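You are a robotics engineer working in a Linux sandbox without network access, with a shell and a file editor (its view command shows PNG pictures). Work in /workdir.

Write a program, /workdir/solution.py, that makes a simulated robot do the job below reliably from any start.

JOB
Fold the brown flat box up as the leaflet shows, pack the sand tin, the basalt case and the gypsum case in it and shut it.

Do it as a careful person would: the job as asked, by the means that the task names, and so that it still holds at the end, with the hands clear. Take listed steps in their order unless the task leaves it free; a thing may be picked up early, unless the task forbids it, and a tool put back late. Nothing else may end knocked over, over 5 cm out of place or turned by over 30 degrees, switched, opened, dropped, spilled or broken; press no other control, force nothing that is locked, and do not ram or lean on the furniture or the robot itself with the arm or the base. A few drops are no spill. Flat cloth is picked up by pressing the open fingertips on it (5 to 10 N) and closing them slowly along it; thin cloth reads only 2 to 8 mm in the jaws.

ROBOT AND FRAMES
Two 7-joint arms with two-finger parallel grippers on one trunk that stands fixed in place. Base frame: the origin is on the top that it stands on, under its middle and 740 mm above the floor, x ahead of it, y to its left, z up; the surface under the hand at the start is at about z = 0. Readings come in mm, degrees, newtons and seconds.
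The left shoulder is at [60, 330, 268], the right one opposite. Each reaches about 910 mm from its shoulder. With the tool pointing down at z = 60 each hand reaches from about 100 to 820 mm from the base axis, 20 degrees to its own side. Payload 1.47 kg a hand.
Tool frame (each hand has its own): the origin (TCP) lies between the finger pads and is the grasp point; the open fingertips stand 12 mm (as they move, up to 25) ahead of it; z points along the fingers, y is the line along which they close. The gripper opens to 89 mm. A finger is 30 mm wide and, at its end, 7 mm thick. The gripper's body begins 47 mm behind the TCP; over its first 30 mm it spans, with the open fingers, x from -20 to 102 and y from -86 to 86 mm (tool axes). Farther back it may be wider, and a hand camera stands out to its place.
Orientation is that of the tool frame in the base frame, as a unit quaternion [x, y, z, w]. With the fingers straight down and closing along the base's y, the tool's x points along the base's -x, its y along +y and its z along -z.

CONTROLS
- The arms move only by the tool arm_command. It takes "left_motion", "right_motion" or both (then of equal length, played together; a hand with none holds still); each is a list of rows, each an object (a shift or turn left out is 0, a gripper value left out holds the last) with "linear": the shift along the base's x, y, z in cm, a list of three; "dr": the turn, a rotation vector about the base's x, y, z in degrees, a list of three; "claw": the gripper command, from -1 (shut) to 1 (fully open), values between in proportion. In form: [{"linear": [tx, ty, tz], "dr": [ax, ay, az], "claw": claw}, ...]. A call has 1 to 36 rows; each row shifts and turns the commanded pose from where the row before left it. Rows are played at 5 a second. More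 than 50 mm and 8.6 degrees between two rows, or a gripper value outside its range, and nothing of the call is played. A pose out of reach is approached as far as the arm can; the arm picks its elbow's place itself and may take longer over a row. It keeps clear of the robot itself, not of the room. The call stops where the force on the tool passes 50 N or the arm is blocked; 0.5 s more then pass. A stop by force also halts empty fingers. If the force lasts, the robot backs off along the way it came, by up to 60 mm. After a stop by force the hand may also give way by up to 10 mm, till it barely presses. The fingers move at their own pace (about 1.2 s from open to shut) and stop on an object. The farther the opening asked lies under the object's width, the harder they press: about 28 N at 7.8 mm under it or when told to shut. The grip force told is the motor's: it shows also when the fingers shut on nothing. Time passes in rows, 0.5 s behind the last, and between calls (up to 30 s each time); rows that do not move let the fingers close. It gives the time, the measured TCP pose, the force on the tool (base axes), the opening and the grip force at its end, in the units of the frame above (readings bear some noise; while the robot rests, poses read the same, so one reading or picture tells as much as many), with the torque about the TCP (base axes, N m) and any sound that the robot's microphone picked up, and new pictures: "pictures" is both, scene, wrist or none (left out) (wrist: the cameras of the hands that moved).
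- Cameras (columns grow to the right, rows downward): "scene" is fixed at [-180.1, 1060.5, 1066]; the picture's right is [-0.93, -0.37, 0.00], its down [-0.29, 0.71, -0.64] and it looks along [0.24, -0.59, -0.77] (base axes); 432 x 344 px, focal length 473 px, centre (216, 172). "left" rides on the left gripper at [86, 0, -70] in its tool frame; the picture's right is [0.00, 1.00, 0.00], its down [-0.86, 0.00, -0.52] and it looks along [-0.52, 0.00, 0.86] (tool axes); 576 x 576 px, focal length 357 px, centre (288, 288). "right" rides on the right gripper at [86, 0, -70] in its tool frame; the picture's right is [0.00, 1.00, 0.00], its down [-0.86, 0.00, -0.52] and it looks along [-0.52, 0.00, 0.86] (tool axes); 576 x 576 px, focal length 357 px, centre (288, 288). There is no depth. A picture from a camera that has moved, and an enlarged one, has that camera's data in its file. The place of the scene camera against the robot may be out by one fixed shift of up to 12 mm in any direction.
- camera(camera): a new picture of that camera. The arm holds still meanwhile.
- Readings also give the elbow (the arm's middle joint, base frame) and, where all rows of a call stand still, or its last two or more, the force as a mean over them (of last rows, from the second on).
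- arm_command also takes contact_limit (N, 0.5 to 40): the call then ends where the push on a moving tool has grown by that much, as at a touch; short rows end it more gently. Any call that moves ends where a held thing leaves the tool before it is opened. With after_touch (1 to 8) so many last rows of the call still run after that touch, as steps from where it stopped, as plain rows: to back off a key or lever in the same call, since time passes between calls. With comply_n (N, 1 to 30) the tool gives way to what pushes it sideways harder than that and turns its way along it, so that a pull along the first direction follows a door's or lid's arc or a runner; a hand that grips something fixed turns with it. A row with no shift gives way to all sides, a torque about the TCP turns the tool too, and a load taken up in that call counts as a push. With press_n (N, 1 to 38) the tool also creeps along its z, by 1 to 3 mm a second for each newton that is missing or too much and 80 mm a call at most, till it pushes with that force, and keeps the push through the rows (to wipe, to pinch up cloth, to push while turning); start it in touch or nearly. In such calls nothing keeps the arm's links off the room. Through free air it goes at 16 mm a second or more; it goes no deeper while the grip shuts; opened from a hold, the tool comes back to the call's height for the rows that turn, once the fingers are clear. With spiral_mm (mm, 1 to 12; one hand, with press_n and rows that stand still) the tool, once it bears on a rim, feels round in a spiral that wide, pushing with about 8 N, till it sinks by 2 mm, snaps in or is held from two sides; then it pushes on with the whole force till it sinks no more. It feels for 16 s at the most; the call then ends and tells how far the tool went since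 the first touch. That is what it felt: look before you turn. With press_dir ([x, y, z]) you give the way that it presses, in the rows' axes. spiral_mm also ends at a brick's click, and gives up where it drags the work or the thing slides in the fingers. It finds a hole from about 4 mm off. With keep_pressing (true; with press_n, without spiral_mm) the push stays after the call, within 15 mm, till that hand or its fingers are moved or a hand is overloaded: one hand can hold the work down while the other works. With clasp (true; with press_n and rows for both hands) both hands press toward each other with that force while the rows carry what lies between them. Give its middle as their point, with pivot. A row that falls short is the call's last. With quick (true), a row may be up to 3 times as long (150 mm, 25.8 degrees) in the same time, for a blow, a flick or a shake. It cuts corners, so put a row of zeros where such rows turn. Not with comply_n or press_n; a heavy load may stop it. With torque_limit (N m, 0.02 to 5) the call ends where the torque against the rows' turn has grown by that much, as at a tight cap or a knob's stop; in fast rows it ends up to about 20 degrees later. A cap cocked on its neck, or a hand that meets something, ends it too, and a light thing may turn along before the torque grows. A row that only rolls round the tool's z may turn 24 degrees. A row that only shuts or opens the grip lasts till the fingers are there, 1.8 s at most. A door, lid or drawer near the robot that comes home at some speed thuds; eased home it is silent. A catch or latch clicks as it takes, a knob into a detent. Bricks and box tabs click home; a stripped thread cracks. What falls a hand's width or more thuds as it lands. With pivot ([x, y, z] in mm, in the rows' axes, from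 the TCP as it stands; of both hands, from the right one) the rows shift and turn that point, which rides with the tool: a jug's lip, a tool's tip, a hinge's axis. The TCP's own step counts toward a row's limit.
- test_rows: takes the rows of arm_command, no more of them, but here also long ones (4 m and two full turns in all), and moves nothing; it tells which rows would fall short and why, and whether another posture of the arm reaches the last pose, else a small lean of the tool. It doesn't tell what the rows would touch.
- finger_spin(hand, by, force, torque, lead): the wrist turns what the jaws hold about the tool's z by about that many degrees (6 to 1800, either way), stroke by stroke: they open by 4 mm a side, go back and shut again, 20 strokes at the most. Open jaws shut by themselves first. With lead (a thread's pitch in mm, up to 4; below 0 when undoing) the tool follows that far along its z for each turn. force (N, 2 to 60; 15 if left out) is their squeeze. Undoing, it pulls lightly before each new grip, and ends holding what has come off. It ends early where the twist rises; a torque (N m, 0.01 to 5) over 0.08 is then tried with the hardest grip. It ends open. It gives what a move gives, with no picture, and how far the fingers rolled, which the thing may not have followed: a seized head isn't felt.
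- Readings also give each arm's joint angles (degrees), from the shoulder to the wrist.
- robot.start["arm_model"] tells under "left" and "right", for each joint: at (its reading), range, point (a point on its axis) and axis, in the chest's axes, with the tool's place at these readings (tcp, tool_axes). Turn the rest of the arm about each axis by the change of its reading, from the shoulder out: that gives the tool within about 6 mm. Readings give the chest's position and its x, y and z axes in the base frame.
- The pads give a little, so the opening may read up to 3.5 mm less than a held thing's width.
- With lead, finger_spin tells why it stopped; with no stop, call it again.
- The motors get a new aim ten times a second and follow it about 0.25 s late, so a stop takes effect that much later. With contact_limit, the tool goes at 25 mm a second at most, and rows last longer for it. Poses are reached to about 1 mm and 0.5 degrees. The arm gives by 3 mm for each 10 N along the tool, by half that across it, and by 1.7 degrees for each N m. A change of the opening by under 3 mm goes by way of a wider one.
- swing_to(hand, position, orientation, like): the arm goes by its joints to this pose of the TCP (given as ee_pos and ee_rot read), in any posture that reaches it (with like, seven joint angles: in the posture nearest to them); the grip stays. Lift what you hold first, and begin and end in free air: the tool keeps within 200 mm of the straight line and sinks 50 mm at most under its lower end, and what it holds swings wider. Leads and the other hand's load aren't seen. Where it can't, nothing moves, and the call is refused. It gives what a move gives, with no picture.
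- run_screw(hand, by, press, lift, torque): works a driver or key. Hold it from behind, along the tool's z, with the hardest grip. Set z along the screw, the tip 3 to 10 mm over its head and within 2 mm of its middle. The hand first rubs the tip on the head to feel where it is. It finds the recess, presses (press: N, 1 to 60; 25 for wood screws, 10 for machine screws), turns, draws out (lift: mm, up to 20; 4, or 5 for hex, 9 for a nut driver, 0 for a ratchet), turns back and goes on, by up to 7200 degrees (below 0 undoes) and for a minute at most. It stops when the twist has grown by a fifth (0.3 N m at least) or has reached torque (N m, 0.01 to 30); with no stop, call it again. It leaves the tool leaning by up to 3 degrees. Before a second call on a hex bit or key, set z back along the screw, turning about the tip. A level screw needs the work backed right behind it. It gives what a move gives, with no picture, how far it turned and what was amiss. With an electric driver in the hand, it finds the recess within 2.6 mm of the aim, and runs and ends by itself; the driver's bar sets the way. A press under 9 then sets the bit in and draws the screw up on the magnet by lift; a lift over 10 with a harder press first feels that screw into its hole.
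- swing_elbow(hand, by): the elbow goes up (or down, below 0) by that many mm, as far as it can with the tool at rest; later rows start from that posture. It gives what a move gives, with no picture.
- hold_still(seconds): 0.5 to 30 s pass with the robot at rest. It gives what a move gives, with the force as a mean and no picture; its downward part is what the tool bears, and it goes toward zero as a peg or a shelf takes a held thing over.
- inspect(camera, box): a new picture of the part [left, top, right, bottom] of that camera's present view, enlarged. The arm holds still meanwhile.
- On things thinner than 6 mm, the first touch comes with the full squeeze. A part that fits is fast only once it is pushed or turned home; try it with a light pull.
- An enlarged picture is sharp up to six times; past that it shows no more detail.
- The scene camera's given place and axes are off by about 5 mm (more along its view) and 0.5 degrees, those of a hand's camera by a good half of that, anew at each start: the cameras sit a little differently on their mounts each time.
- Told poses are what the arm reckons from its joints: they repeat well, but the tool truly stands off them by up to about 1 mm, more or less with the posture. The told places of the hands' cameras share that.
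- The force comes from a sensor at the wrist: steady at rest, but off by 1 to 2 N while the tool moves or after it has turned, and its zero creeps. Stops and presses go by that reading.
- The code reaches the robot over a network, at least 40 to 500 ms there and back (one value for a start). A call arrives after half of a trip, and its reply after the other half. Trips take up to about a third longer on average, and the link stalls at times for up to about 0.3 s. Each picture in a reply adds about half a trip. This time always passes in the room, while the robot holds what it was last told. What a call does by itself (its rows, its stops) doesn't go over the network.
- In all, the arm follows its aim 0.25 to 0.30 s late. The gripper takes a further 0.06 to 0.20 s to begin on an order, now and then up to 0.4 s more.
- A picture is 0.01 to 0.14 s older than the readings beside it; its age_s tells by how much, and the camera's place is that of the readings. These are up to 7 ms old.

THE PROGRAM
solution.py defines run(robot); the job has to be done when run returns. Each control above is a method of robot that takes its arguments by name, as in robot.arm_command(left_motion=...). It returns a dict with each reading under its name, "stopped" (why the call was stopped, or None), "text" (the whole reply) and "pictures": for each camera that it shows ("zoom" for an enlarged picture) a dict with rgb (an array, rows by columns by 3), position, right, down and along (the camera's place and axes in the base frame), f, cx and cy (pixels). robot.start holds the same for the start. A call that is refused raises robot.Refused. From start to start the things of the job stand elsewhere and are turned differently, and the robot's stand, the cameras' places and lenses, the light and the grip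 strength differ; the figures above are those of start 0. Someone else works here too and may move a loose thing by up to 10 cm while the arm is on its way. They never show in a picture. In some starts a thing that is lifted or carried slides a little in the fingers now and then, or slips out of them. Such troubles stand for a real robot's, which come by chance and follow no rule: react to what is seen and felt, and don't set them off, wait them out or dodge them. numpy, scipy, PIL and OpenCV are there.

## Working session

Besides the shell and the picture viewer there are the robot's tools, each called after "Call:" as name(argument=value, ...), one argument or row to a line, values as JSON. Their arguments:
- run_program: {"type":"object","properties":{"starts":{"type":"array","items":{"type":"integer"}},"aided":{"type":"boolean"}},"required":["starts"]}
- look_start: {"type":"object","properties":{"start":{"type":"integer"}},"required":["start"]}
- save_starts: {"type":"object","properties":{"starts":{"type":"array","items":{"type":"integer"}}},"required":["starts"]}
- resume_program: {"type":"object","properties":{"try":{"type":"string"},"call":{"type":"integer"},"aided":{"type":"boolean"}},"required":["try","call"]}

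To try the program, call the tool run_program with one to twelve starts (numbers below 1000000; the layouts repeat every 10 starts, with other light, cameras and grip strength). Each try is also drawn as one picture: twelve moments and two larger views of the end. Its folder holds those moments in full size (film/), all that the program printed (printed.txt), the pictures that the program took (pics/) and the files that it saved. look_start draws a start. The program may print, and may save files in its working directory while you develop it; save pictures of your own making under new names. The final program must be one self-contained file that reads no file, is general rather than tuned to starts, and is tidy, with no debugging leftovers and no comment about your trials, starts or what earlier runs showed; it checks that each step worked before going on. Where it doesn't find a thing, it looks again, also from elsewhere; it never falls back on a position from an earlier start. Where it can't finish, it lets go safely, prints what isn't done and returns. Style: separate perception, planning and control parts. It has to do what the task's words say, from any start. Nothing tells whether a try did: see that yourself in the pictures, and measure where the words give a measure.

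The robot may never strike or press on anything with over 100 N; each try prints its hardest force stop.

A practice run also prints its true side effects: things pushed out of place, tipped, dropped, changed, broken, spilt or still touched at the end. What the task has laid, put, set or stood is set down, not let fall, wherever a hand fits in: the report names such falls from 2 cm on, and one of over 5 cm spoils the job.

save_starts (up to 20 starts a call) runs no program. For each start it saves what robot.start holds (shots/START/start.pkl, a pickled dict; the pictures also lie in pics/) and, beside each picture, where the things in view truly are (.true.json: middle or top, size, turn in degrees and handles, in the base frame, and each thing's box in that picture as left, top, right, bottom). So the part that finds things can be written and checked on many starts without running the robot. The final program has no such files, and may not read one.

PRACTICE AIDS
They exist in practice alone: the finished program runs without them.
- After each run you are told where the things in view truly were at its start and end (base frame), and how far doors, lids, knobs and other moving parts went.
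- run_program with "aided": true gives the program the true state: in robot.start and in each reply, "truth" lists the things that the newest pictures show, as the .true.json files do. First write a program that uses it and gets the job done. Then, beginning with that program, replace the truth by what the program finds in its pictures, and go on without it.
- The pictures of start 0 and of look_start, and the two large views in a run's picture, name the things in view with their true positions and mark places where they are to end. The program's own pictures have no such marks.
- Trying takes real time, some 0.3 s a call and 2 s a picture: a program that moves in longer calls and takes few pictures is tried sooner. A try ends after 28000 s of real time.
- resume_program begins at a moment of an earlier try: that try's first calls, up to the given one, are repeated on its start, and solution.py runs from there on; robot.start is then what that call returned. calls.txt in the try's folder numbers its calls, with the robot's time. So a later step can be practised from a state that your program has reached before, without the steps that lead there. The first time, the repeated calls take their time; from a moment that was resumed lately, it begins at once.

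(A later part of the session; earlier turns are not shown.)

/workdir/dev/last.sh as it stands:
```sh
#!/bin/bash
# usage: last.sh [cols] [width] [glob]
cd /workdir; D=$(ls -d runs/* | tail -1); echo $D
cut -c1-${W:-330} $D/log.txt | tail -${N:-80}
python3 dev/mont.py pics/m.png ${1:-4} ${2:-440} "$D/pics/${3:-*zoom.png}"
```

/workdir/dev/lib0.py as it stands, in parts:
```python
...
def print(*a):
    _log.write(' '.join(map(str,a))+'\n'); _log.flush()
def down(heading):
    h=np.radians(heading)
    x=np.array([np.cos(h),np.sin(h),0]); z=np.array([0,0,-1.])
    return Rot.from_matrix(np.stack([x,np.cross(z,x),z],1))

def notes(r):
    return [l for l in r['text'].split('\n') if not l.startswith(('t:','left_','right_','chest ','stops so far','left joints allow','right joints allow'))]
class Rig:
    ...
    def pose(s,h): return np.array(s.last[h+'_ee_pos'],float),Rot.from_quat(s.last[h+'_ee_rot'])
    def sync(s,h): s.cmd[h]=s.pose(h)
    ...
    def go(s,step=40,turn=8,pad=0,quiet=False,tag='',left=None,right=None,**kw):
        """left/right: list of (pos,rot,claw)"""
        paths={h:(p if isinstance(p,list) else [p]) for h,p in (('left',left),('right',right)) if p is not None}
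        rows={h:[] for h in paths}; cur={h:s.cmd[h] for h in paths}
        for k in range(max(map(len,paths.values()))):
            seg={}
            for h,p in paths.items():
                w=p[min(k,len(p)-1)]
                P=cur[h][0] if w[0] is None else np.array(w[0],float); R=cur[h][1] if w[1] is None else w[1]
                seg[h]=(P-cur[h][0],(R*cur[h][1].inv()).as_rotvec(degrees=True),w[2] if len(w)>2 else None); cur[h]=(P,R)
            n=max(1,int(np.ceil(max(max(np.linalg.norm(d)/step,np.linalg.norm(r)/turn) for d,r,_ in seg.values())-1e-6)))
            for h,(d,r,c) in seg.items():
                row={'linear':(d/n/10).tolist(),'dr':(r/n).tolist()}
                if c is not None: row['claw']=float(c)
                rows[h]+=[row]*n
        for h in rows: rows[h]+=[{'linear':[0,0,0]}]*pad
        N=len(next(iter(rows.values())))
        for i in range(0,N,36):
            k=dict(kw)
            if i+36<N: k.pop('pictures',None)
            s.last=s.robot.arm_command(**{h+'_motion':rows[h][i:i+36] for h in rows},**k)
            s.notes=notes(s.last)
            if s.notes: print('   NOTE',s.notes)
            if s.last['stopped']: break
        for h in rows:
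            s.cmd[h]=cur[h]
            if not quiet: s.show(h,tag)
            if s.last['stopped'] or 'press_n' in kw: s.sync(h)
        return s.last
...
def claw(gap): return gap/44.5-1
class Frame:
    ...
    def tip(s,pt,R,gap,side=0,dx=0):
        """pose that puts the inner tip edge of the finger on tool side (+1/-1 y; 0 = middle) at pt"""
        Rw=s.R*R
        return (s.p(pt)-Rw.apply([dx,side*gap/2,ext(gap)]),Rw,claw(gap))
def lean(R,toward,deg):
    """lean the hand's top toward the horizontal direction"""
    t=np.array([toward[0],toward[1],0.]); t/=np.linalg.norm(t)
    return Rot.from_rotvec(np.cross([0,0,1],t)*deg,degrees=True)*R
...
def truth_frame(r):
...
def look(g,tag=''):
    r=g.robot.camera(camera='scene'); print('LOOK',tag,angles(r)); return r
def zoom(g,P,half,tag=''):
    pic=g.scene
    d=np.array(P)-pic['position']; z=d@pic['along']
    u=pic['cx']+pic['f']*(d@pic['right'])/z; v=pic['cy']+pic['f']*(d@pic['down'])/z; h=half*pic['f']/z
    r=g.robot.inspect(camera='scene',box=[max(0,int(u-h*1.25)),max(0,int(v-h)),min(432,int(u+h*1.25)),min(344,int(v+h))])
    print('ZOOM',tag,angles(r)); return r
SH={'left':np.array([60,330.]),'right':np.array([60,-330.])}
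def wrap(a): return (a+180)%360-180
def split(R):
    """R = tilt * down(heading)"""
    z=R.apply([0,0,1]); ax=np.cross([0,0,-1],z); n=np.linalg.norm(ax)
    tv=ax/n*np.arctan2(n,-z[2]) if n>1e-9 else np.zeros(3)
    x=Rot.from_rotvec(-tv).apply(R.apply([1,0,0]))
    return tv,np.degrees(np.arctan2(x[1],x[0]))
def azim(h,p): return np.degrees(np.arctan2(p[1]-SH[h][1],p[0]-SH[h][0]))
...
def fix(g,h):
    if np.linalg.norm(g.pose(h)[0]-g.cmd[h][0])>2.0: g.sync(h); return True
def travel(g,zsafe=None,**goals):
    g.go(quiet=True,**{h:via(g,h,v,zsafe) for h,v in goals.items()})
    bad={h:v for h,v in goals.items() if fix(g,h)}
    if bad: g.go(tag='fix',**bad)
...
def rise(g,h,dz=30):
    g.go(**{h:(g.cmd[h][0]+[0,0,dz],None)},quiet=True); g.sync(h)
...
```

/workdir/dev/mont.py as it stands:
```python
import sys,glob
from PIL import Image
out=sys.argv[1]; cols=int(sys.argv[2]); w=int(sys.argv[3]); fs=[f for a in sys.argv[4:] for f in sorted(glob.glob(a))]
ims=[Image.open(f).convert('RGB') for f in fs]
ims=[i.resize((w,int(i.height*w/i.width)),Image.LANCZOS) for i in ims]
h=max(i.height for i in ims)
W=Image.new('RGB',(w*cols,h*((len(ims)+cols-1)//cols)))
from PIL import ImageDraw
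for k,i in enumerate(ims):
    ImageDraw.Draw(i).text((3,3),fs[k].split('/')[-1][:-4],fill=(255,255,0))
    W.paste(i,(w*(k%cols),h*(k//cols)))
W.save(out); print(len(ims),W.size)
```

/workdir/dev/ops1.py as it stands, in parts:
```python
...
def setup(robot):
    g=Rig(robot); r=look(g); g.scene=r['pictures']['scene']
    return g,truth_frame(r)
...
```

Call:
resume_program(
  try="015_start51",
  call=13,
  aided=true,
)

```text
start 51: the program ran to its end; ended at 78 s after 20 calls; force stops 0; side effects: post box is still touched; post box left back ear is still touched; picture: runs/017_start51/film.png
truly, at the start (base frame, mm): brown flat box middle [97.0, 167.0, 2.0], turned 4.0 degrees; sand tin middle [22.0, -116.0, 10.0], turned -17.0 degrees; brown flat box inside top [97.0, 169.0, 3.0], turned 4.0 degrees; basalt case middle [232.0, -152.0, 10.0], turned 60.0 degrees; gypsum case middle [121.0, -150.0, 10.0], turned 87.0 degrees; brown flat box right side middle [213.0, 176.0, 2.0], turned to 0.0 degrees (shut 90.0, open 0.0); brown flat box right back ear middle [204.0, 295.0, 2.0], turned to 0.0 degrees (shut 90.0, open 0.0); brown flat box right front ear middle [221.0, 53.0, 2.0], turned to -0.0 degrees (shut 90.0, open 0.0); brown flat box right lid wing middle [185.0, 414.0, 2.0], turned to 0.0 degrees (shut 90.0, open 0.0); brown flat box back wall middle [88.0, 288.0, 2.0], turned to -0.0 degrees (shut 90.0, open 0.0); brown flat box inner wall middle [110.0, -7.0, 2.0], turned to 0.0 degrees (shut 90.0, open 0.0); brown flat box front wall middle [106.0, 47.0, 2.0], turned to -0.0 degrees (shut 90.0, open 0.0); brown flat box wall top middle [108.0, 19.0, 2.0], turned to -0.0 degrees (shut 90.0, open 0.0)
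truly, at the end (base frame, mm): brown flat box middle [217.0, 134.0, 2.0], turned 2.0 degrees; sand tin middle [22.0, -116.0, 10.0], turned -17.0 degrees; brown flat box inside top [217.0, 136.0, 3.0], turned 2.0 degrees; basalt case middle [232.0, -152.0, 10.0], turned 60.0 degrees; gypsum case middle [121.0, -150.0, 10.0], turned 87.0 degrees; brown flat box right side middle [333.0, 138.0, 2.0], turned to 0.5 degrees (shut 90.0, open 0.0); brown flat box left side middle [130.0, 132.0, 25.0], turned to 100.5 degrees (shut 90.0, open 0.0); brown flat box right back ear middle [329.0, 258.0, 2.0], turned to 1.3 degrees (shut 90.0, open 0.0); brown flat box back wall middle [214.0, 255.0, 2.0], turned to 0.2 degrees (shut 90.0, open 0.0); brown flat box left back ear middle [121.0, 251.0, 26.0], turned to -12.8 degrees (shut 90.0, open 0.0); brown flat box left front ear middle [130.0, 10.0, 26.0], turned to -7.6 degrees (shut 90.0, open 0.0); brown flat box right front ear middle [336.0, 15.0, 2.0], turned to 0.0 degrees (shut 90.0, open 0.0); brown flat box front wall middle [220.0, 14.0, 2.0], turned to 0.1 degrees (shut 90.0, open 0.0); brown flat box right lid wing middle [316.0, 377.0, 2.0], turned to 0.0 degrees (shut 90.0, open 0.0); brown flat box lid middle [210.0, 371.0, 2.0], turned to -0.2 degrees (shut 90.0, open 0.0); brown flat box wall top middle [221.0, -14.0, 2.0], turned to -0.0 degrees (shut 90.0, open 0.0)
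truly, parts that move: brown flat box right side turns from 90 (shut) to 0 (open) degrees: 0 at the start, 0 to 0.5 on the way, 0.5 at the end; brown flat box right back ear turns from 90 (shut) to 0 (open) degrees: 0 at the start, 0 to 1.4 on the way, 1.3 at the end; brown flat box right front ear turns from 90 (shut) to 0 (open) degrees: -0 at the start, -0 to -0 on the way, 0 at the end; brown flat box right lid wing turns from 90 (shut) to 0 (open) degrees: 0 at the start, 0 to 0 on the way, 0 at the end; brown flat box back wall turns from 90 (shut) to 0 (open) degrees: -0 at the start, -0 to 0.2 on the way, 0.2 at the end; brown flat box inner wall turns from 90 (shut) to 0 (open) degrees: 0 at the start, 0 to 0 on the way, -0 at the end; brown flat box front wall turns from 90 (shut) to 0 (open) degrees: -0 at the start, -0 to 0.2 on the way, 0.1 at the end; brown flat box wall top turns from 90 (shut) to 0 (open) degrees: -0 at the start, -0 to -0 on the way, -0 at the end
```

```bash
cd /workdir && dev/last.sh 3 440
```

```text
runs/017_start51
LOOK  RBE=1.4 box=([209,137,2.0],2,0)
[46] fix l p=[278.1,189.1,31.3] e=[0.7,-0.0,0.9] F=[-0.7,0.2,0.6] g=0.0
[49] hold l p=[279.4,188.1,26.7] e=[2.0,-1.0,-3.7] F=[-11.6,5.8,34.9] g=0.0
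   NOTE ["stopped in row 6 (right hand): the force on the tool changed by as much as was asked; the commanded pose now lies on the row's line, as far along as the tool got"]
[53] table r p=[45.0,147.5,24.7] e=[-0.7,0.6,3.6] F=[0.0,-0.4,0.4] g=0.0
   NOTE ["stopped in row 7 (right hand): the force on the tool changed by as much as was asked; the commanded pose now lies on the row's line, as far along as the tool got"]
[56] edge r p=[56.7,147.0,24.8] e=[-3.0,-0.4,-0.1] F=[-0.4,-0.2,-0.4] g=0.0
dz 0.04 dr -3.01
[61] lift r p=[88.8,148.2,60.8] e=[17.0,0.4,0.1] F=[0.0,-0.1,-0.1] g=0.0
ZOOM lift LS=10.4 RBE=1.3 box=([217,135,2.0],2,0)
[65] rest r p=[55.4,147.6,27.2] e=[8.0,0.6,-0.1] F=[0.2,-0.1,0.0] g=0.0
ZOOM rest LS=10.4 RBE=1.3 box=([217,135,2.0],2,0)
[69] up r p=[102.6,149.5,63.4] e=[-0.1,0.8,1.5] F=[-11.0,-0.9,3.8] g=0.0
ZOOM up LBE=-22.6 LS=82.9 RBE=1.3 box=([217,135,1.0],2,0)
[73] over r p=[139.1,151.1,47.9] e=[3.7,1.4,4.4] F=[-5.6,-4.4,9.1] g=0.0
ZOOM over LBE=-24.2 LFE=-21.9 LS=144.5 RBE=1.3 box=([217,135,1.0],2,0)
[77] off r p=[96.0,148.8,96.2] e=[7.6,0.5,-0.1] F=[0.3,0.0,-0.2] g=0.0
ZOOM off LBE=-12.9 LFE=-7.6 LS=100.6 RBE=1.3 box=([217,134,2.0],2,0)
LOOK  LBE=-12.9 LFE=-7.6 LS=100.6 RBE=1.3 box=([217,134,2.0],2,0)
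5 (1320, 700)
```

View /workdir/pics/m.png

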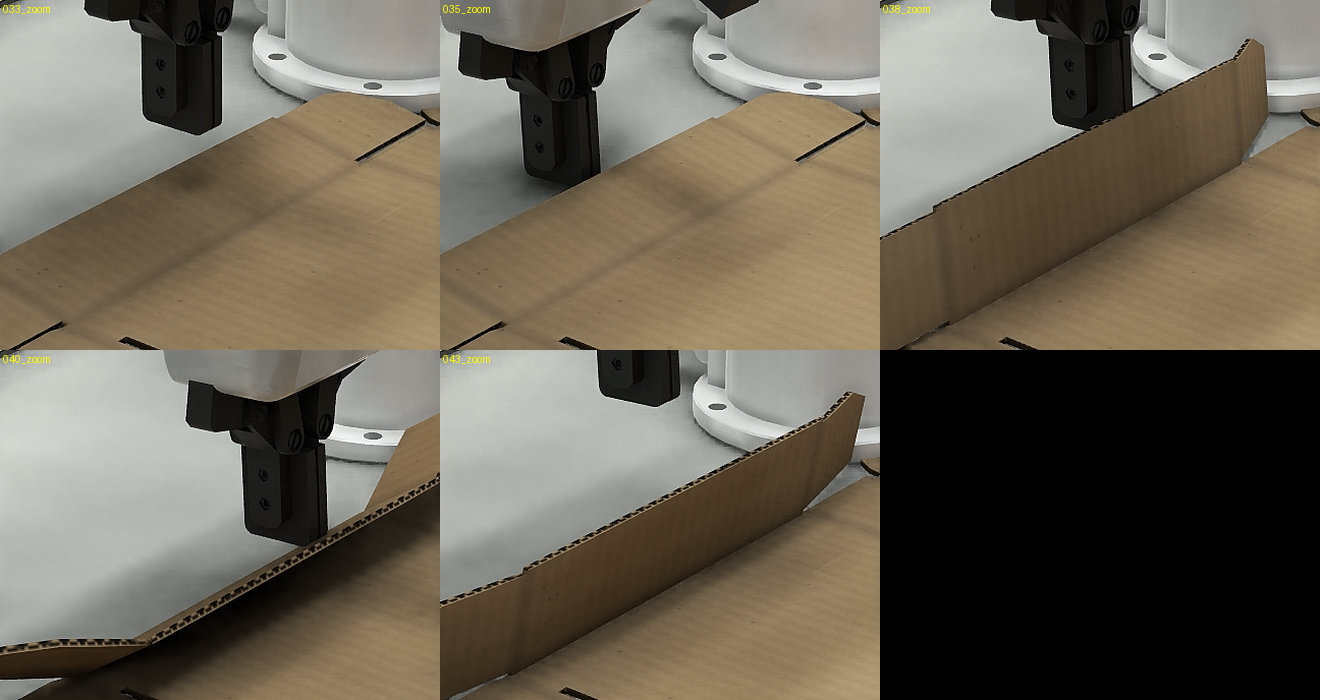

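View /workdir/runs/017_start51/film.png

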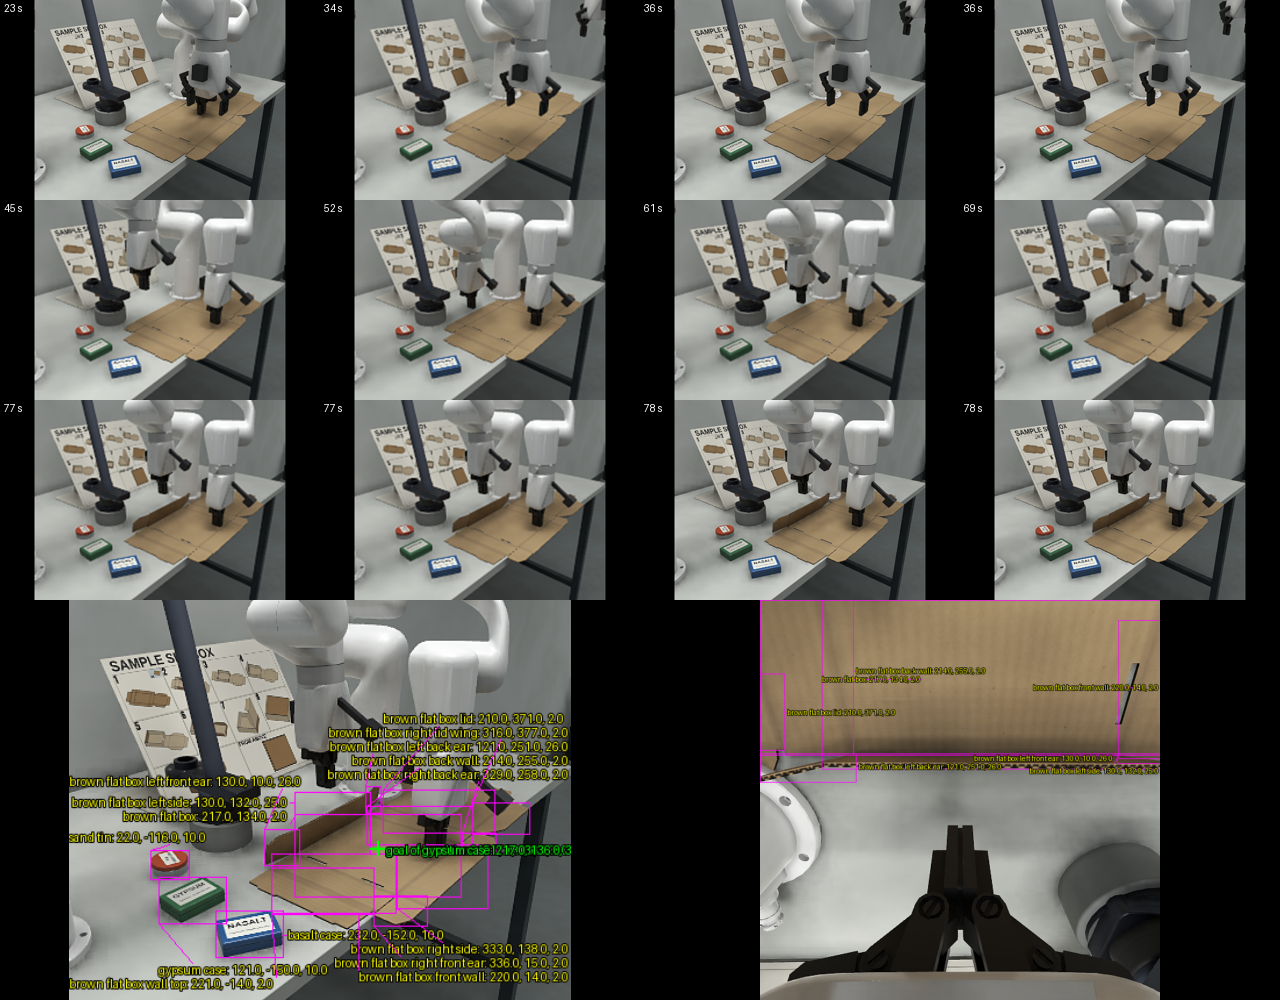

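```bash
cd /workdir && cat > dev/e7.py <<'EOF'
import json
def run(robot):
    g,B=setup(robot)
    T={t['name']:t for t in look(g)['truth']}
    h='right'
    for n,to in (('basalt case',(270,-380)),('gypsum case',(-150,-270)),('sand tin',(-100,-180))):
        t=T[n]; c=t['centre']; a=azim(h,c)
        hd=min((t['yaw'],t['yaw']+180),key=lambda x:abs(wrap(x-a))) if 'tin' not in n else 90+90
        if 'tin' in n: hd=45
        travel(g,120,right=([c[0],c[1],26],down(hd),claw(70)))
        g.go(right=(None,None,claw(42)),pad=3,tag='grip')
        travel(g,120,right=([to[0],to[1],26.5],down(azim(h,to))))
        g.go(right=(None,None,claw(65)),pad=2,quiet=True); rise(g,h,60)
    data=[]
    for P in ((90,-140),(270,-150),(280,0),(250,150),(250,300)):
        z=24.4+(3 if P[1]>-60 else 0)
        travel(g,120,right=([P[0],P[1],z+3],down(azim(h,P)),-1))
        a=np.radians(azim(h,P)); er=np.array([np.cos(a),np.sin(a),0]); et=np.array([-er[1],er[0],0])
        p0=np.array([P[0],P[1],z])
        for d in ((0,0,3),(0,0,-3),(-3,0,-6),(-6,0,-6),(-6,0,-9),(-6,2,-9),(-6,-2,-9),(0,0,3)):
            r=g.go(right=(p0+er*d[0]+et*d[1]+Z*d[2],None),step=3,pad=2,quiet=True)
            data.append(dict(q=r[h+'_joint angles'],F=r[h+'_force'],M=r[h+'_moment'],p=r[h+'_ee_pos'],cmd=g.cmd[h][0].tolist(),rot=r[h+'_ee_rot']))
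            F=np.array(r[h+'_force']); e=np.array(r[h+'_ee_pos'])-g.cmd[h][0]
            print(P,d,'F',np.round([F@er,F@et,F[2]],1),'e',np.round([e@er,e@et,e[2]],1))
    json.dump(data,open('comp.json','w'))
    travel(g,120,right=([200,-100,150],down(0),-1))
EOF
cat dev/lib0.py dev/ops1.py dev/e7.py > solution.py
```

```text
(no output)
```

Call:
resume_program(
  try="015_start51",
  call=13,
  aided=true,
)

```text
start 51: the program ran to its end; ended at 164 s after 64 calls; force stops 1, the hardest at 50 N; side effects: none; picture: runs/018_start51/film.png
truly, at the start (base frame, mm): brown flat box middle [97.0, 167.0, 2.0], turned 4.0 degrees; sand tin middle [22.0, -116.0, 10.0], turned -17.0 degrees; brown flat box inside top [97.0, 169.0, 3.0], turned 4.0 degrees; basalt case middle [232.0, -152.0, 10.0], turned 60.0 degrees; gypsum case middle [121.0, -150.0, 10.0], turned 87.0 degrees; brown flat box right side middle [213.0, 176.0, 2.0], turned to 0.0 degrees (shut 90.0, open 0.0); brown flat box right back ear middle [204.0, 295.0, 2.0], turned to 0.0 degrees (shut 90.0, open 0.0); brown flat box right front ear middle [221.0, 53.0, 2.0], turned to -0.0 degrees (shut 90.0, open 0.0); brown flat box right lid wing middle [185.0, 414.0, 2.0], turned to 0.0 degrees (shut 90.0, open 0.0); brown flat box back wall middle [88.0, 288.0, 2.0], turned to -0.0 degrees (shut 90.0, open 0.0); brown flat box inner wall middle [110.0, -7.0, 2.0], turned to 0.0 degrees (shut 90.0, open 0.0); brown flat box front wall middle [106.0, 47.0, 2.0], turned to -0.0 degrees (shut 90.0, open 0.0); brown flat box wall top middle [108.0, 19.0, 2.0], turned to -0.0 degrees (shut 90.0, open 0.0)
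truly, at the end (base frame, mm): brown flat box middle [208.0, 133.0, 2.0], turned 1.0 degrees; sand tin middle [-100.0, -180.0, 10.0], turned 75.0 degrees; brown flat box inside top [208.0, 134.0, 3.0], turned 1.0 degrees; gypsum case middle [-152.0, -270.0, 10.0], turned 164.0 degrees; brown flat box inner wall middle [212.0, -42.0, 2.0], turned to 0.0 degrees (shut 90.0, open 0.0); brown flat box wall top middle [212.0, -15.0, 2.0], turned to 0.2 degrees (shut 90.0, open 0.0); brown flat box front wall middle [211.0, 12.0, 2.0], turned to 0.1 degrees (shut 90.0, open 0.0); brown flat box left front ear middle [96.0, 8.0, 2.0], turned to 0.0 degrees (shut 90.0, open 0.0); brown flat box right front ear middle [327.0, 13.0, 2.0], turned to 0.0 degrees (shut 90.0, open 0.0); brown flat box lid flap middle [200.0, 480.0, 2.0], turned to 0.0 degrees (shut 90.0, open 0.0); brown flat box left side middle [92.0, 130.0, 2.0], turned to 0.1 degrees (shut 90.0, open 0.0); brown flat box right side middle [324.0, 136.0, 2.0], turned to 0.1 degrees (shut 90.0, open 0.0); brown flat box right lid wing middle [308.0, 375.0, 2.0], turned to 0.1 degrees (shut 90.0, open 0.0); brown flat box lid middle [202.0, 369.0, 2.0], turned to 0.0 degrees (shut 90.0, open 0.0); brown flat box left lid wing middle [97.0, 370.0, 2.0], turned to 0.0 degrees (shut 90.0, open 0.0); brown flat box back wall middle [205.0, 253.0, 2.0], turned to -0.0 degrees (shut 90.0, open 0.0)
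truly, parts that move: brown flat box right side turns from 90 (shut) to 0 (open) degrees: 0 at the start, 0 to 0.1 on the way, 0.1 at the end; brown flat box right back ear turns from 90 (shut) to 0 (open) degrees: 0 at the start, 0 to 1.4 on the way, 1.3 at the end; brown flat box right front ear turns from 90 (shut) to 0 (open) degrees: -0 at the start, -0 to -0 on the way, 0 at the end; brown flat box right lid wing turns from 90 (shut) to 0 (open) degrees: 0 at the start, 0 to 0.1 on the way, 0.1 at the end; brown flat box back wall turns from 90 (shut) to 0 (open) degrees: -0 at the start, -0.1 to 0.1 on the way, -0 at the end; brown flat box inner wall turns from 90 (shut) to 0 (open) degrees: 0 at the start, 0 to 0 on the way, 0 at the end; brown flat box front wall turns from 90 (shut) to 0 (open) degrees: -0 at the start, -0.1 to 0.1 on the way, 0.1 at the end; brown flat box wall top turns from 90 (shut) to 0 (open) degrees: -0 at the start, -0 to 0.2 on the way, 0.2 at the end
```

```bash
cd /workdir && dev/last.sh 3 440 2>&1 | head -60; tail -1 runs/018*/calls.txt
```

```text
runs/018_start51
LOOK  RBE=1.4 box=([209,137,2.0],2,0)
LOOK  RBE=1.4 box=([209,137,2.0],2,0)
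[42] grip r p=[232.2,-151.6,26.3] e=[0.2,0.4,0.3] F=[0.9,1.0,-0.5] g=47.9
[58] grip r p=[122.0,-151.3,26.4] e=[1.0,-1.3,0.4] F=[0.9,0.6,-0.4] g=47.9
[63] fix r p=[-150.6,-269.7,26.6] e=[-0.6,0.3,0.1] F=[0.8,0.3,-0.8] g=47.9
[73] grip r p=[22.7,-115.5,26.6] e=[0.7,0.5,0.6] F=[0.5,0.8,-0.2] g=52.4
(90, -140) (0, 0, 3) F [ 1.4 -0.8 -0.4] e [ 0.  -0.8 -0.6]
   NOTE ['stopped in row 3 (right hand): the force on the tool passed its limit at 50 N (the readings are from after the stop); the commanded pose is now the measured one']
(90, -140) (0, 0, -3) F [ 1.5 -0.3  0.8] e [0. 0. 0.]
(90, -140) (-3, 0, -6) F [-0.6 -2.9 21. ] e [ 3.  -0.9  5.9]
(90, -140) (-6, 0, -6) F [ 7.  -0.5 17.3] e [ 6. -1.  6.]
(90, -140) (-6, 0, -9) F [ 3.  -1.  29.8] e [ 6.1 -1.   8.9]
(90, -140) (-6, 2, -9) F [ 1.7 -4.5 30.3] e [ 6.  -2.8  8.9]
(90, -140) (-6, -2, -9) F [ 6.   3.9 27.9] e [6.  0.7 8.9]
(90, -140) (0, 0, 3) F [ 1.2 -0.7 -0.7] e [-0.3 -0.1 -0.1]
(270, -150) (0, 0, 3) F [ 1.3  0.3 -0.9] e [-0.3  0.3 -0.3]
(270, -150) (0, 0, -3) F [-2.5 -0.3  8.8] e [0.7 0.2 2.8]
(270, -150) (-3, 0, -6) F [ 1.7 -0.3 15.2] e [3.6 0.3 5.8]
(270, -150) (-6, 0, -6) F [ 7.6  1.1 12.8] e [6.4 0.2 5.9]
(270, -150) (-6, 0, -9) F [ 5.7  0.3 21.3] e [6.6 0.2 8.8]
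(270, -150) (-6, 2, -9) F [ 5.1 -3.9 22.7] e [ 6.6 -1.6  8.8]
(270, -150) (-6, -2, -9) F [ 6.8  4.4 21.1] e [6.4 1.9 8.9]
(270, -150) (0, 0, 3) F [ 1.2  0.5 -0.7] e [ 1.  -0.1  0.1]
(280, 0) (0, 0, 3) F [ 1.2  0.1 -1. ] e [ 0.5 -0.2 -0.2]
(280, 0) (0, 0, -3) F [-1.3 -1.   6.6] e [ 0.9 -0.1  2.2]
(280, 0) (-3, 0, -6) F [ 3.  -0.9  9.5] e [ 3.7 -0.2  5.3]
(280, 0) (-6, 0, -6) F [5.2 0.3 8.4] e [4.5 0.1 5.4]
(280, 0) (-6, 0, -9) F [ 2.1 -1.9 16.3] e [4.6 0.1 8.3]
(280, 0) (-6, 2, -9) F [ 1.1 -3.7 17.5] e [ 4.6 -1.7  8.2]
(280, 0) (-6, -2, -9) F [ 1.6  1.4 16.5] e [4.6 2.1 8.3]
(280, 0) (0, 0, 3) F [ 1.6 -0.  -0.9] e [-0.  -0.1 -0.5]
(250, 150) (0, 0, 3) F [ 1.5 -0.2 -0.9] e [ 0.2  0.2 -0.5]
(250, 150) (0, 0, -3) F [0.5 0.6 4.9] e [ 1.3 -0.   3. ]
(250, 150) (-3, 0, -6) F [2.1 0.8 9. ] e [ 4.2 -0.1  6. ]
(250, 150) (-6, 0, -6) F [ 5.1 -0.3  8.4] e [ 5.  -0.3  6. ]
(250, 150) (-6, 0, -9) F [ 1.6  0.4 14.9] e [ 5.  -0.3  8.9]
(250, 150) (-6, 2, -9) F [ 1.6 -2.3 14.8] e [ 5.  -2.2  8.9]
(250, 150) (-6, -2, -9) F [ 1.4  3.2 15.5] e [5.  1.6 8.9]
(250, 150) (0, 0, 3) F [ 1.2 -0.1 -1.1] e [ 0.5 -0.4 -0.7]
(250, 300) (0, 0, 3) F [ 1.3 -0.4 -1. ] e [ 0.4 -0.4 -0.2]
(250, 300) (0, 0, -3) F [-0.4 -0.7  5.2] e [ 1.6 -0.2  3.3]
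(250, 300) (-3, 0, -6) F [ 3.9 -0.2  5.7] e [ 4.2 -0.3  6.3]
(250, 300) (-6, 0, -6) F [ 4.  -0.2  6.7] e [ 4.4 -0.6  6.3]
(250, 300) (-6, 0, -9) F [ 1.2  0.3 10.6] e [ 4.5 -0.6  9.2]
(250, 300) (-6, 2, -9) F [ 3.1 -2.6  9.4] e [ 4.4 -2.5  9.3]
(250, 300) (-6, -2, -9) F [ 2.5  1.9 10.2] e [4.4 1.3 9.2]
(250, 300) (0, 0, 3) F [ 0.9 -0.5 -0.7] e [ 0.  -0.4 -0.3]
Traceback (most recent call last):
  File "/workdir/dev/mont.py", line 6, in <module>
    h=max(i.height for i in ims)
ValueError: max() iterable argument is empty
77 164.1 s arm_command
```

```bash
cd /workdir && cat > dev/fitc.py <<'EOF'
import json,pickle,numpy as np
from scipy.spatial.transform import Rotation as Rot
from scipy.optimize import nnls
s=pickle.load(open('shots/51/start.pkl','rb')); m=s['arm_model']['right']
def fk(q):
    R=np.eye(3); t=np.zeros(3); P=[];A=[]
    for qi,a0,p,a in zip(q,m['at'],m['point'],m['axis']):
        p=np.array(p);a=np.array(a); P.append(R@p+t); A.append(R@a)
        r=Rot.from_rotvec(a*np.radians(qi-a0)).as_matrix()
        t=t+R@(p-r@p); R=R@r
    return np.array(P),np.array(A),R@np.array(m['tcp'])+t
D=json.load(open('runs/018_start51/comp.json'))
X=[];Y=[]
for k in range(5):
    d0=D[8*k]; d1=D[8*k+7]
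    for d in D[8*k+1:8*k+7]:
        if d['F'][2]<3: continue
        F=np.array(d['F'])-np.array(d0['F']); e=np.array(d['p'])-d['cmd']-(np.array(d0['p'])-d0['cmd'])
        P,A,tcp=fk(d['q']); tip=tcp-[0,0,24]
        J=np.cross(A,tcp-P); Jt=np.cross(A,tip-P)
        X.append((J*(Jt@F)[:,None]).T/1e6); Y.append(e)
    print(np.round(tcp+[0,0,268]-d['p'],1),np.round(d['q']))
X=np.vstack(X);Y=np.hstack(Y)
c,r=nnls(X,Y); print(np.round(c,3),'rms',r/np.sqrt(len(Y)))
print(np.round((X@c-Y).reshape(-1,3),1).T)
EOF
python3 dev/fitc.py
```

```text
[0.2 0.2 0.2] [124. -52. -73. 179. -72.  52.  41.]
[-0.2  0.5  0.2] [113. -57. -88. 161. -77.  59.  51.]
[0.2 0.3 0.2] [ 155.  -52. -100.  139.  -69.   56.   47.]
[ 0.1 -0.4 -0.2] [111.  36. -45. 116.  38.  42. -26.]
[ 0.3 -0.3 -0.3] [ 99.  58. -40.  75.  39.  60. -20.]
[0.00000000e+00 1.58000000e+00 2.93200000e+00 1.58500000e+00
 0.00000000e+00 1.43400000e+00 8.27385627e+06] rms 1.901684243441576
[[ 1.2  1.1  1.3  0.5  2.  -0.8 -0.2 -0.5  0.  -0.1  0.5 -0.  -0.4 -0.5
  -0.1 -1.  -0.3  0.1  0.2  1.2  1.7  2.8  0.7  1.7  1.2  1.3  1.4  2.9
   1.6]
 [ 0.5 -0.1  0.6  0.8  0.8  0.3  0.5 -0.3  0.6  1.3  0.5  1.   1.4  1.4
   2.2  2.6  2.1  0.8  0.4  0.4  1.1  0.8  1.7  0.6  0.1  0.5  1.1  1.1
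   1.4]
 [-4.5 -3.5 -5.8 -5.9 -5.6 -2.3 -3.  -1.9 -3.8 -3.9 -3.4 -0.8 -1.5 -1.
  -2.7 -2.8 -2.2 -1.1 -1.3 -0.2 -1.5 -1.1 -1.7  1.4  1.   1.9  1.   1.3
   1. ]]
```

```bash
cd /workdir && sed -i 's|X.append((J\*(Jt@F)\[:,None\]).T/1e6)|X.append(np.c_[((J*(Jt@F)[:,None]).T/1e6)[:,:6],F*[0,0,1],F*[1,1,0]])|' dev/fitc.py && python3 dev/fitc.py
```

```text
[0.2 0.2 0.2] [124. -52. -73. 179. -72.  52.  41.]
[-0.2  0.5  0.2] [113. -57. -88. 161. -77.  59.  51.]
[0.2 0.3 0.2] [ 155.  -52. -100.  139.  -69.   56.   47.]
[ 0.1 -0.4 -0.2] [111.  36. -45. 116.  38.  42. -26.]
[ 0.3 -0.3 -0.3] [ 99.  58. -40.  75.  39.  60. -20.]
[0.202 0.895 1.504 1.266 7.119 2.811 0.247 0.074] rms 0.44621574681109055
[[ 0.7  0.7  0.5  0.   0.6 -1.7 -0.8 -0.6 -0.6 -0.2 -0.5 -0.2 -0.  -0.
   0.3 -0.7 -0.  -0.3 -0.5  0.2  0.2  0.2  0.1  1.   0.1  0.  -0.1  0.6
   0.4]
 [-0.4 -0.2 -0.3 -0.2  0.3 -0.5 -0.3 -0.4 -0.1  0.2  0.1  0.1  0.3  0.5
   0.4  0.8 -0.1  0.4 -0.3  0.1  0.2  0.2  0.4 -0.2 -0.2  0.1  0.   0.3
   0.5]
 [ 0.2  0.2  0.7  0.7  0.5 -0.3 -0.2 -0.  -0.2 -0.   0.   0.3 -0.4 -0.4
  -0.7 -0.5 -0.4 -0.5 -0.6  0.  -0.4 -0.2 -0.3  0.9 -0.1  0.8 -0.1 -0.3
  -0.1]]
```

```bash
cd /workdir && cat > dev/ops1.py <<'EOF'
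Z=np.array([0,0,1.])
import pickle
MODEL=%MODEL%
def fk(h,q):
    m=MODEL[h]; R=np.eye(3); t=np.zeros(3); P=[];A=[]
    for qi,a0,p,a in zip(q,m['at'],m['point'],m['axis']):
        p=np.array(p);a=np.array(a); P.append(R@p+t); A.append(R@a)
        r=Rot.from_rotvec(a*np.radians(qi-a0)).as_matrix()
        t=t+R@(p-r@p); R=R@r
    return np.array(P),np.array(A),R@np.array(m['tcp'])+t,R@np.array(m['tool_axes'][2])
def comp(g,h):
    P,A,tcp,z=fk(h,g.last[h+'_joint angles']); J=np.cross(A,tcp+24*z-P)
    return J.T@np.diag([.2,.9,1.5,1.2,5,2.7,3])@J/1e6+0.074*np.eye(3)+0.173*np.outer(z,z)
def loaded(g,h,pose,F):
    """F: force that the hand applies"""
    return (pose[0]+comp(g,h)@np.array(F,float),)+tuple(pose[1:])
def setup(robot):
    g=Rig(robot); r=look(g); g.scene=r['pictures']['scene']
    return g,truth_frame(r)
def elbow(g,h):
    e=np.array(g.last[h+'_elbow'])[:2]-SH[h]; t=g.pose(h)[0][:2]-SH[h]; t/=np.linalg.norm(t)
    if abs(e[0]*t[1]-e[1]*t[0])>50:
        g.last=g.robot.swing_elbow(hand=h,by=300); g.sync(h); print('elbow',np.round(g.last[h+'_joint angles']))
def hold(g,h,pose,n=30,z=110):
    travel(g,z,**{h:(pose[0]+[0,0,3],pose[1],pose[2])})
    g.go(**{h:[(pose[0]-Z,pose[1]),]},step=1.5,quiet=True)
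    g.go(**{h:loaded(g,h,pose,-n*Z)},step=4,tag='hold')
def unhold(g,h,dz=30):
    p,R=g.pose(h); g.go(**{h:[(p+Z,None),(p+Z*dz,None)]},step=15,quiet=True)
def drag2(g,B,B2,pts,n=15):
    P=lambda F,h,z=3:F.tip([pts[h][0],pts[h][1],z],down(pts[h][2]),0)
    travel(g,110,**{h:P(B,h,6) for h in pts})
    g.go(**{h:P(B,h,2) for h in pts},step=1.5,quiet=True)
    path={}
    for h in pts:
        d=P(B2,h)[0]-P(B,h)[0]; d/=np.linalg.norm(d)+1e-9
        path[h]=[loaded(g,h,P(B,h),-n*Z*k/3) for k in (1,2,3)]+[loaded(g,h,P(Frame(B.c+(B2.c-B.c)*s,B.yaw+(B2.yaw-B.yaw)*s),h),n*(0.38*d-Z)) for s in np.linspace(0,1,6)]
    g.go(**path,step=10,pad=1,tag='drag')
    for h in pts: unhold(g,h)
    return truth_frame(look(g))
def peg(B,pt,push,hd,lam=0):
    """closed jaws with the leading bottom edge at pt"""
    d=np.array([push[0],push[1],0.]); R=lean(down(hd),-d,lam)
    x,y=R.apply([1,0,0]),R.apply([0,1,0])
    lead=15*x*np.sign(x@d) if abs(x@d)>abs(y@d) else 6.5*y*np.sign(y@d)
    return B.tip(np.array(pt)-lead,R,0)
def fold_flat(g,h,B,hinge,out,W,hd,final,push=13,first=50,lam=4,M=250,shots=True):
    o=np.array([out[0],out[1],0.]); H=np.array([hinge[0],hinge[1],0.]); ow=B.R.apply(o)
    def at(r,z,lam=lam): return peg(B,H+o*r+Z*z,-o,hd,lam)
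    def arc(r,a,off=1.5,lam=lam,s=0,fr=0,ft=0):
        a=np.radians(a); l=np.radians(lam); c,n=np.cos(a),np.sin(a)
        return loaded(g,h,at(r*c+off*n+dr-s*np.sin(l),1.5+r*n-off*c+dz-s*np.cos(l),lam),-fr*(ow*c+Z*n)+ft*(Z*c-ow*n))
    def shot(t):
        if shots: zoom(g,B.p(H+o*10+Z*15),70,t)
    z0=30*np.sin(np.radians(1))
    travel(g,110,**{h:at(W+8,4,1)})
    g.go(**{h:at(W+8,-3,1)},step=1,contact_limit=2,quiet=True)
    dz=g.pose(h)[0][2]-at(0,z0,1)[0][2]
    g.go(**{h:at(W+7,dz+z0+0.2,1)},quiet=True)
    g.go(**{h:at(W-6,dz+z0+0.2,1)},step=2,contact_limit=3,quiet=True)
    dr=ow@(g.pose(h)[0]-at(W,0,1)[0]); print('dz',round(dz,2),'dr',round(dr,2))
    g.go(**{h:[arc(W,0,1,1,fr=push)]},step=3,tag='sq')
    for aa in ((3,7,12,18),np.linspace(24,first,5)):
        g.go(**{h:[arc(W,a,1,1,fr=push,ft=M/W*min(1,a/14)) for a in aa]},tag='lift'); shot('lift')
    g.go(**{h:[arc(W,first-10,1,1,fr=5),arc(W,first-20,1,1),arc(W+4,first*0.4,1,1),at(W+4,4)]},step=5,tag='rest'); shot('rest')
    rad=W-11; a0=first*.45; s0=W*np.sin(np.radians(a0))-4
    path=[arc(W,a,s=np.interp(a,[a0,65,90],[s0,7,11]),ft=M/W*(a>a0)) for a in (a0,35,50,65,78,90)]
    g.go(**{h:path},step=5,tag='up'); shot('up')
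    g.go(**{h:[arc(rad,a,ft=M/rad) for a in np.linspace(100,final,6)]},step=5,pad=2,tag='over'); shot('over')
    g.go(**{h:[arc(rad+4,a) for a in np.linspace(final,95,4)]+[at(12,W),at(12,W+25)]},step=8,quiet=True); fix(g,h); shot('off')
    return truth_frame(look(g))
EOF
python3 - <<'EOF'
import pickle
s=pickle.load(open('/workdir/shots/51/start.pkl','rb'))
t=open('/workdir/dev/ops1.py').read().replace('%MODEL%',repr(s['arm_model']))
open('/workdir/dev/ops1.py','w').write(t)
t=open('/workdir/dev/lib0.py').read().replace("if s.notes: print(","if s.notes and 'as much as was asked' not in s.notes[0]: print(")
open('/workdir/dev/lib0.py','w').write(t)
EOF
cat > dev/e6.py <<'EOF'
def run(robot):
    g,B=setup(robot)
    elbow(g,'right'); elbow(g,'left')
    B=drag2(g,B,Frame((215,-70),0),dict(left=(60,240,0),right=(20,-20,90)))
    travel(g,130,right=B.tip([-150,-60,100],down(0),0))
    hold(g,'left',B.tip([60,20,3],down(0),0),33)
    fold_flat(g,'right',B,(-91.5,-55),(-1,0),48,0,150)
EOF
cat dev/lib0.py dev/ops1.py dev/e6.py > solution.py
```

```text
(no output)
```

Call:
resume_program(
  try="018_start51",
  call=77,
  aided=true,
)

```text
start 51: the program ran to its end; ended at 228 s after 32 calls; force stops 2, the hardest at 50 N; side effects: post box is still touched; picture: runs/019_start51/film.png
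truly, at the start (base frame, mm): brown flat box middle [97.0, 167.0, 2.0], turned 4.0 degrees; sand tin middle [22.0, -116.0, 10.0], turned -17.0 degrees; brown flat box inside top [97.0, 169.0, 3.0], turned 4.0 degrees; basalt case middle [232.0, -152.0, 10.0], turned 60.0 degrees; gypsum case middle [121.0, -150.0, 10.0], turned 87.0 degrees; brown flat box right side middle [213.0, 176.0, 2.0], turned to 0.0 degrees (shut 90.0, open 0.0); brown flat box right back ear middle [204.0, 295.0, 2.0], turned to 0.0 degrees (shut 90.0, open 0.0); brown flat box right front ear middle [221.0, 53.0, 2.0], turned to -0.0 degrees (shut 90.0, open 0.0); brown flat box right lid wing middle [185.0, 414.0, 2.0], turned to 0.0 degrees (shut 90.0, open 0.0); brown flat box back wall middle [88.0, 288.0, 2.0], turned to -0.0 degrees (shut 90.0, open 0.0); brown flat box inner wall middle [110.0, -7.0, 2.0], turned to 0.0 degrees (shut 90.0, open 0.0); brown flat box front wall middle [106.0, 47.0, 2.0], turned to -0.0 degrees (shut 90.0, open 0.0); brown flat box wall top middle [108.0, 19.0, 2.0], turned to -0.0 degrees (shut 90.0, open 0.0)
truly, at the end (base frame, mm): brown flat box middle [209.0, 115.0, 2.0], turned 1.0 degrees; sand tin middle [-100.0, -180.0, 10.0], turned 75.0 degrees; brown flat box inside top [209.0, 116.0, 3.0], turned 1.0 degrees; gypsum case middle [-152.0, -270.0, 10.0], turned 164.0 degrees; brown flat box right side middle [325.0, 117.0, 2.0], turned to 0.3 degrees (shut 90.0, open 0.0); brown flat box right back ear middle [322.0, 237.0, 2.0], turned to 1.1 degrees (shut 90.0, open 0.0); brown flat box back wall middle [207.0, 235.0, 2.0], turned to 0.1 degrees (shut 90.0, open 0.0); brown flat box right front ear middle [327.0, -5.0, 2.0],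 turned to 0.0 degrees (shut 90.0, open 0.0); brown flat box front wall middle [211.0, -6.0, 2.0], turned to 0.1 degrees (shut 90.0, open 0.0); brown flat box left side middle [93.0, 113.0, 2.0], turned to 0.2 degrees (shut 90.0, open 0.0); brown flat box wall top middle [212.0, -33.0, 2.0], turned to 0.2 degrees (shut 90.0, open 0.0); brown flat box left back ear middle [91.0, 233.0, 2.0], turned to 0.3 degrees (shut 90.0, open 0.0); brown flat box inner wall middle [212.0, -60.0, 2.0], turned to 0.0 degrees (shut 90.0, open 0.0); brown flat box left front ear middle [96.0, -10.0, 2.0], turned to 0.0 degrees (shut 90.0, open 0.0); brown flat box right lid wing middle [310.0, 356.0, 2.0], turned to 0.3 degrees (shut 90.0, open 0.0); brown flat box lid middle [205.0, 351.0, 2.0], turned to -0.1 degrees (shut 90.0, open 0.0)
truly, parts that move: brown flat box right side turns from 90 (shut) to 0 (open) degrees: 0 at the start, 0 to 0.3 on the way, 0.3 at the end; brown flat box right back ear turns from 90 (shut) to 0 (open) degrees: 0 at the start, 0 to 1.4 on the way, 1.1 at the end; brown flat box right front ear turns from 90 (shut) to 0 (open) degrees: -0 at the start, -0 to -0 on the way, 0 at the end; brown flat box right lid wing turns from 90 (shut) to 0 (open) degrees: 0 at the start, 0 to 0.4 on the way, 0.3 at the end; brown flat box back wall turns from 90 (shut) to 0 (open) degrees: -0 at the start, -0.1 to 0.1 on the way, 0.1 at the end; brown flat box inner wall turns from 90 (shut) to 0 (open) degrees: 0 at the start, 0 to 0 on the way, 0 at the end; brown flat box front wall turns from 90 (shut) to 0 (open) degrees: -0 at the start, -0.1 to 0.1 on the way, 0.1 at the end; brown flat box wall top turns from 90 (shut) to 0 (open) degrees: -0 at the start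, -0 to 0.2 on the way, 0.2 at the end
```

```bash
cd /workdir && dev/last.sh 3 440 2>&1 | head -60
```

```text
runs/019_start51
LOOK  box=([208,133,2.0],1,0)
elbow [ 175.   66. -122.  157.   52.   79.   15.]
elbow [-17. -31. -23. 139. -13.  70. 118.]
   NOTE ['stopped in row 9 (left hand): the force on the tool passed its limit at 50 N (the readings are from after the stop); the commanded pose is now the measured one']
[177] drag l p=[265.2,351.2,27.1] e=[-5.9,183.6,5.5] F=[-1.9,-0.8,2.6] g=0.0
[177] drag r p=[227.7,91.2,27.6] e=[-4.8,187.8,9.0] F=[0.6,0.8,-0.1] g=0.0
LOOK  RBE=1.2 box=([209,115,2.0],1,0)
[190] hold l p=[269.0,136.3,26.9] e=[7.3,-7.1,13.4] F=[1.1,-0.8,31.8] g=0.0
   NOTE ["right hand out of reach, approached as far as the arm can: row 2 (row 2: the arm would meet the robot's body; short by 3.0 mm and 0.0 degrees)"]
   NOTE ["right hand out of reach, approached as far as the arm can: row 1 (row 1: the arm would meet the robot's body; short by 32.0 mm and 0.0 degrees)"]
[192] fix r p=[58.3,52.4,123.1] e=[11.1,-4.4,95.0] F=[0.5,0.9,-1.0] g=0.0
dz 91.24 dr -18.33
[200] sq r p=[90.4,51.1,210.8] e=[11.9,-4.7,94.6] F=[-0.1,0.1,-0.3] g=0.0
[201] lift r p=[93.5,51.0,226.3] e=[12.6,-4.8,94.6] F=[0.0,0.3,-0.2] g=0.0
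ZOOM lift RBE=1.2 box=([209,115,2.0],1,0)
[204] lift r p=[106.6,50.6,245.5] e=[12.3,-5.0,95.2] F=[-0.1,0.2,0.0] g=0.0
ZOOM lift RBE=1.2 box=([209,115,2.0],1,0)
   NOTE ["right hand out of reach, approached as far as the arm can: row 26 (row 26: the arm would meet the robot's body; short by 3.0 mm and 0.0 degrees)"]
[210] rest r p=[66.6,52.3,140.7] e=[16.7,-4.6,113.4] F=[0.0,0.3,-0.2] g=0.0
ZOOM rest RBE=1.1 box=([209,115,2.0],1,0)
[218] up r p=[137.8,52.2,266.9] e=[16.0,-5.2,113.7] F=[-0.2,0.1,0.0] g=0.0
ZOOM up RBE=1.1 box=([209,115,2.0],1,0)
[222] over r p=[168.1,52.6,246.9] e=[15.8,-5.3,113.8] F=[-0.2,0.0,0.1] g=0.0
ZOOM over RBE=1.1 box=([209,115,2.0],1,0)
ZOOM off RBE=1.1 box=([209,115,2.0],1,0)
LOOK  RBE=1.1 box=([209,115,2.0],1,0)
6 (1320, 700)
```

```bash
cd /workdir && cat >> dev/ops1.py <<'EOF'
def nominal(h,p,R):
    a=azim(h,p); hd=split(R)[1]; r=np.linalg.norm(np.array(p)[:2]-SH[h]); s=1 if h=='right' else -1
    j2=np.interp(r,[180,360,500,700],[-35,-20,10,60]); j4=np.interp(r,[180,360,500,700],[175,140,110,55])
    return [s*a,j2,0,j4,0,180-j2-j4,s*wrap(a-hd)]
def swing(g,h,p,R):
    g.last=g.robot.swing_to(hand=h,position=list(map(float,p)),orientation=R.as_quat().tolist(),like=list(map(float,nominal(h,p,R)))); g.sync(h); print('swing',g.last['t'],np.round(g.last[h+'_joint angles']),notes(g.last))
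EOF
cat > dev/e6.py <<'EOF'
def run(robot):
    g,B=setup(robot)
    swing(g,'right',[250,-100,200],down(0)); swing(g,'left',[350,450,200],down(0))
    h='left'
    for n,step in ((8,3),(8,6),(8,10),(15,3),(15,6),(4,6)):
        P=B.tip([30,240,3],down(0),0)
        hold(g,h,P,n,z=0)
        d=np.array([0,-1,0.])
        g.go(**{h:loaded(g,h,(P[0]+d*30,P[1]),n*(.38*d-Z))},step=step,tag=f'drag {n} {step}'); print('moved',np.round(g.pose(h)[0]-P[0],1))
        unhold(g,h,5); B=truth_frame(look(g))
EOF
cat dev/lib0.py dev/ops1.py dev/e6.py > solution.py
```

```text
(no output)
```

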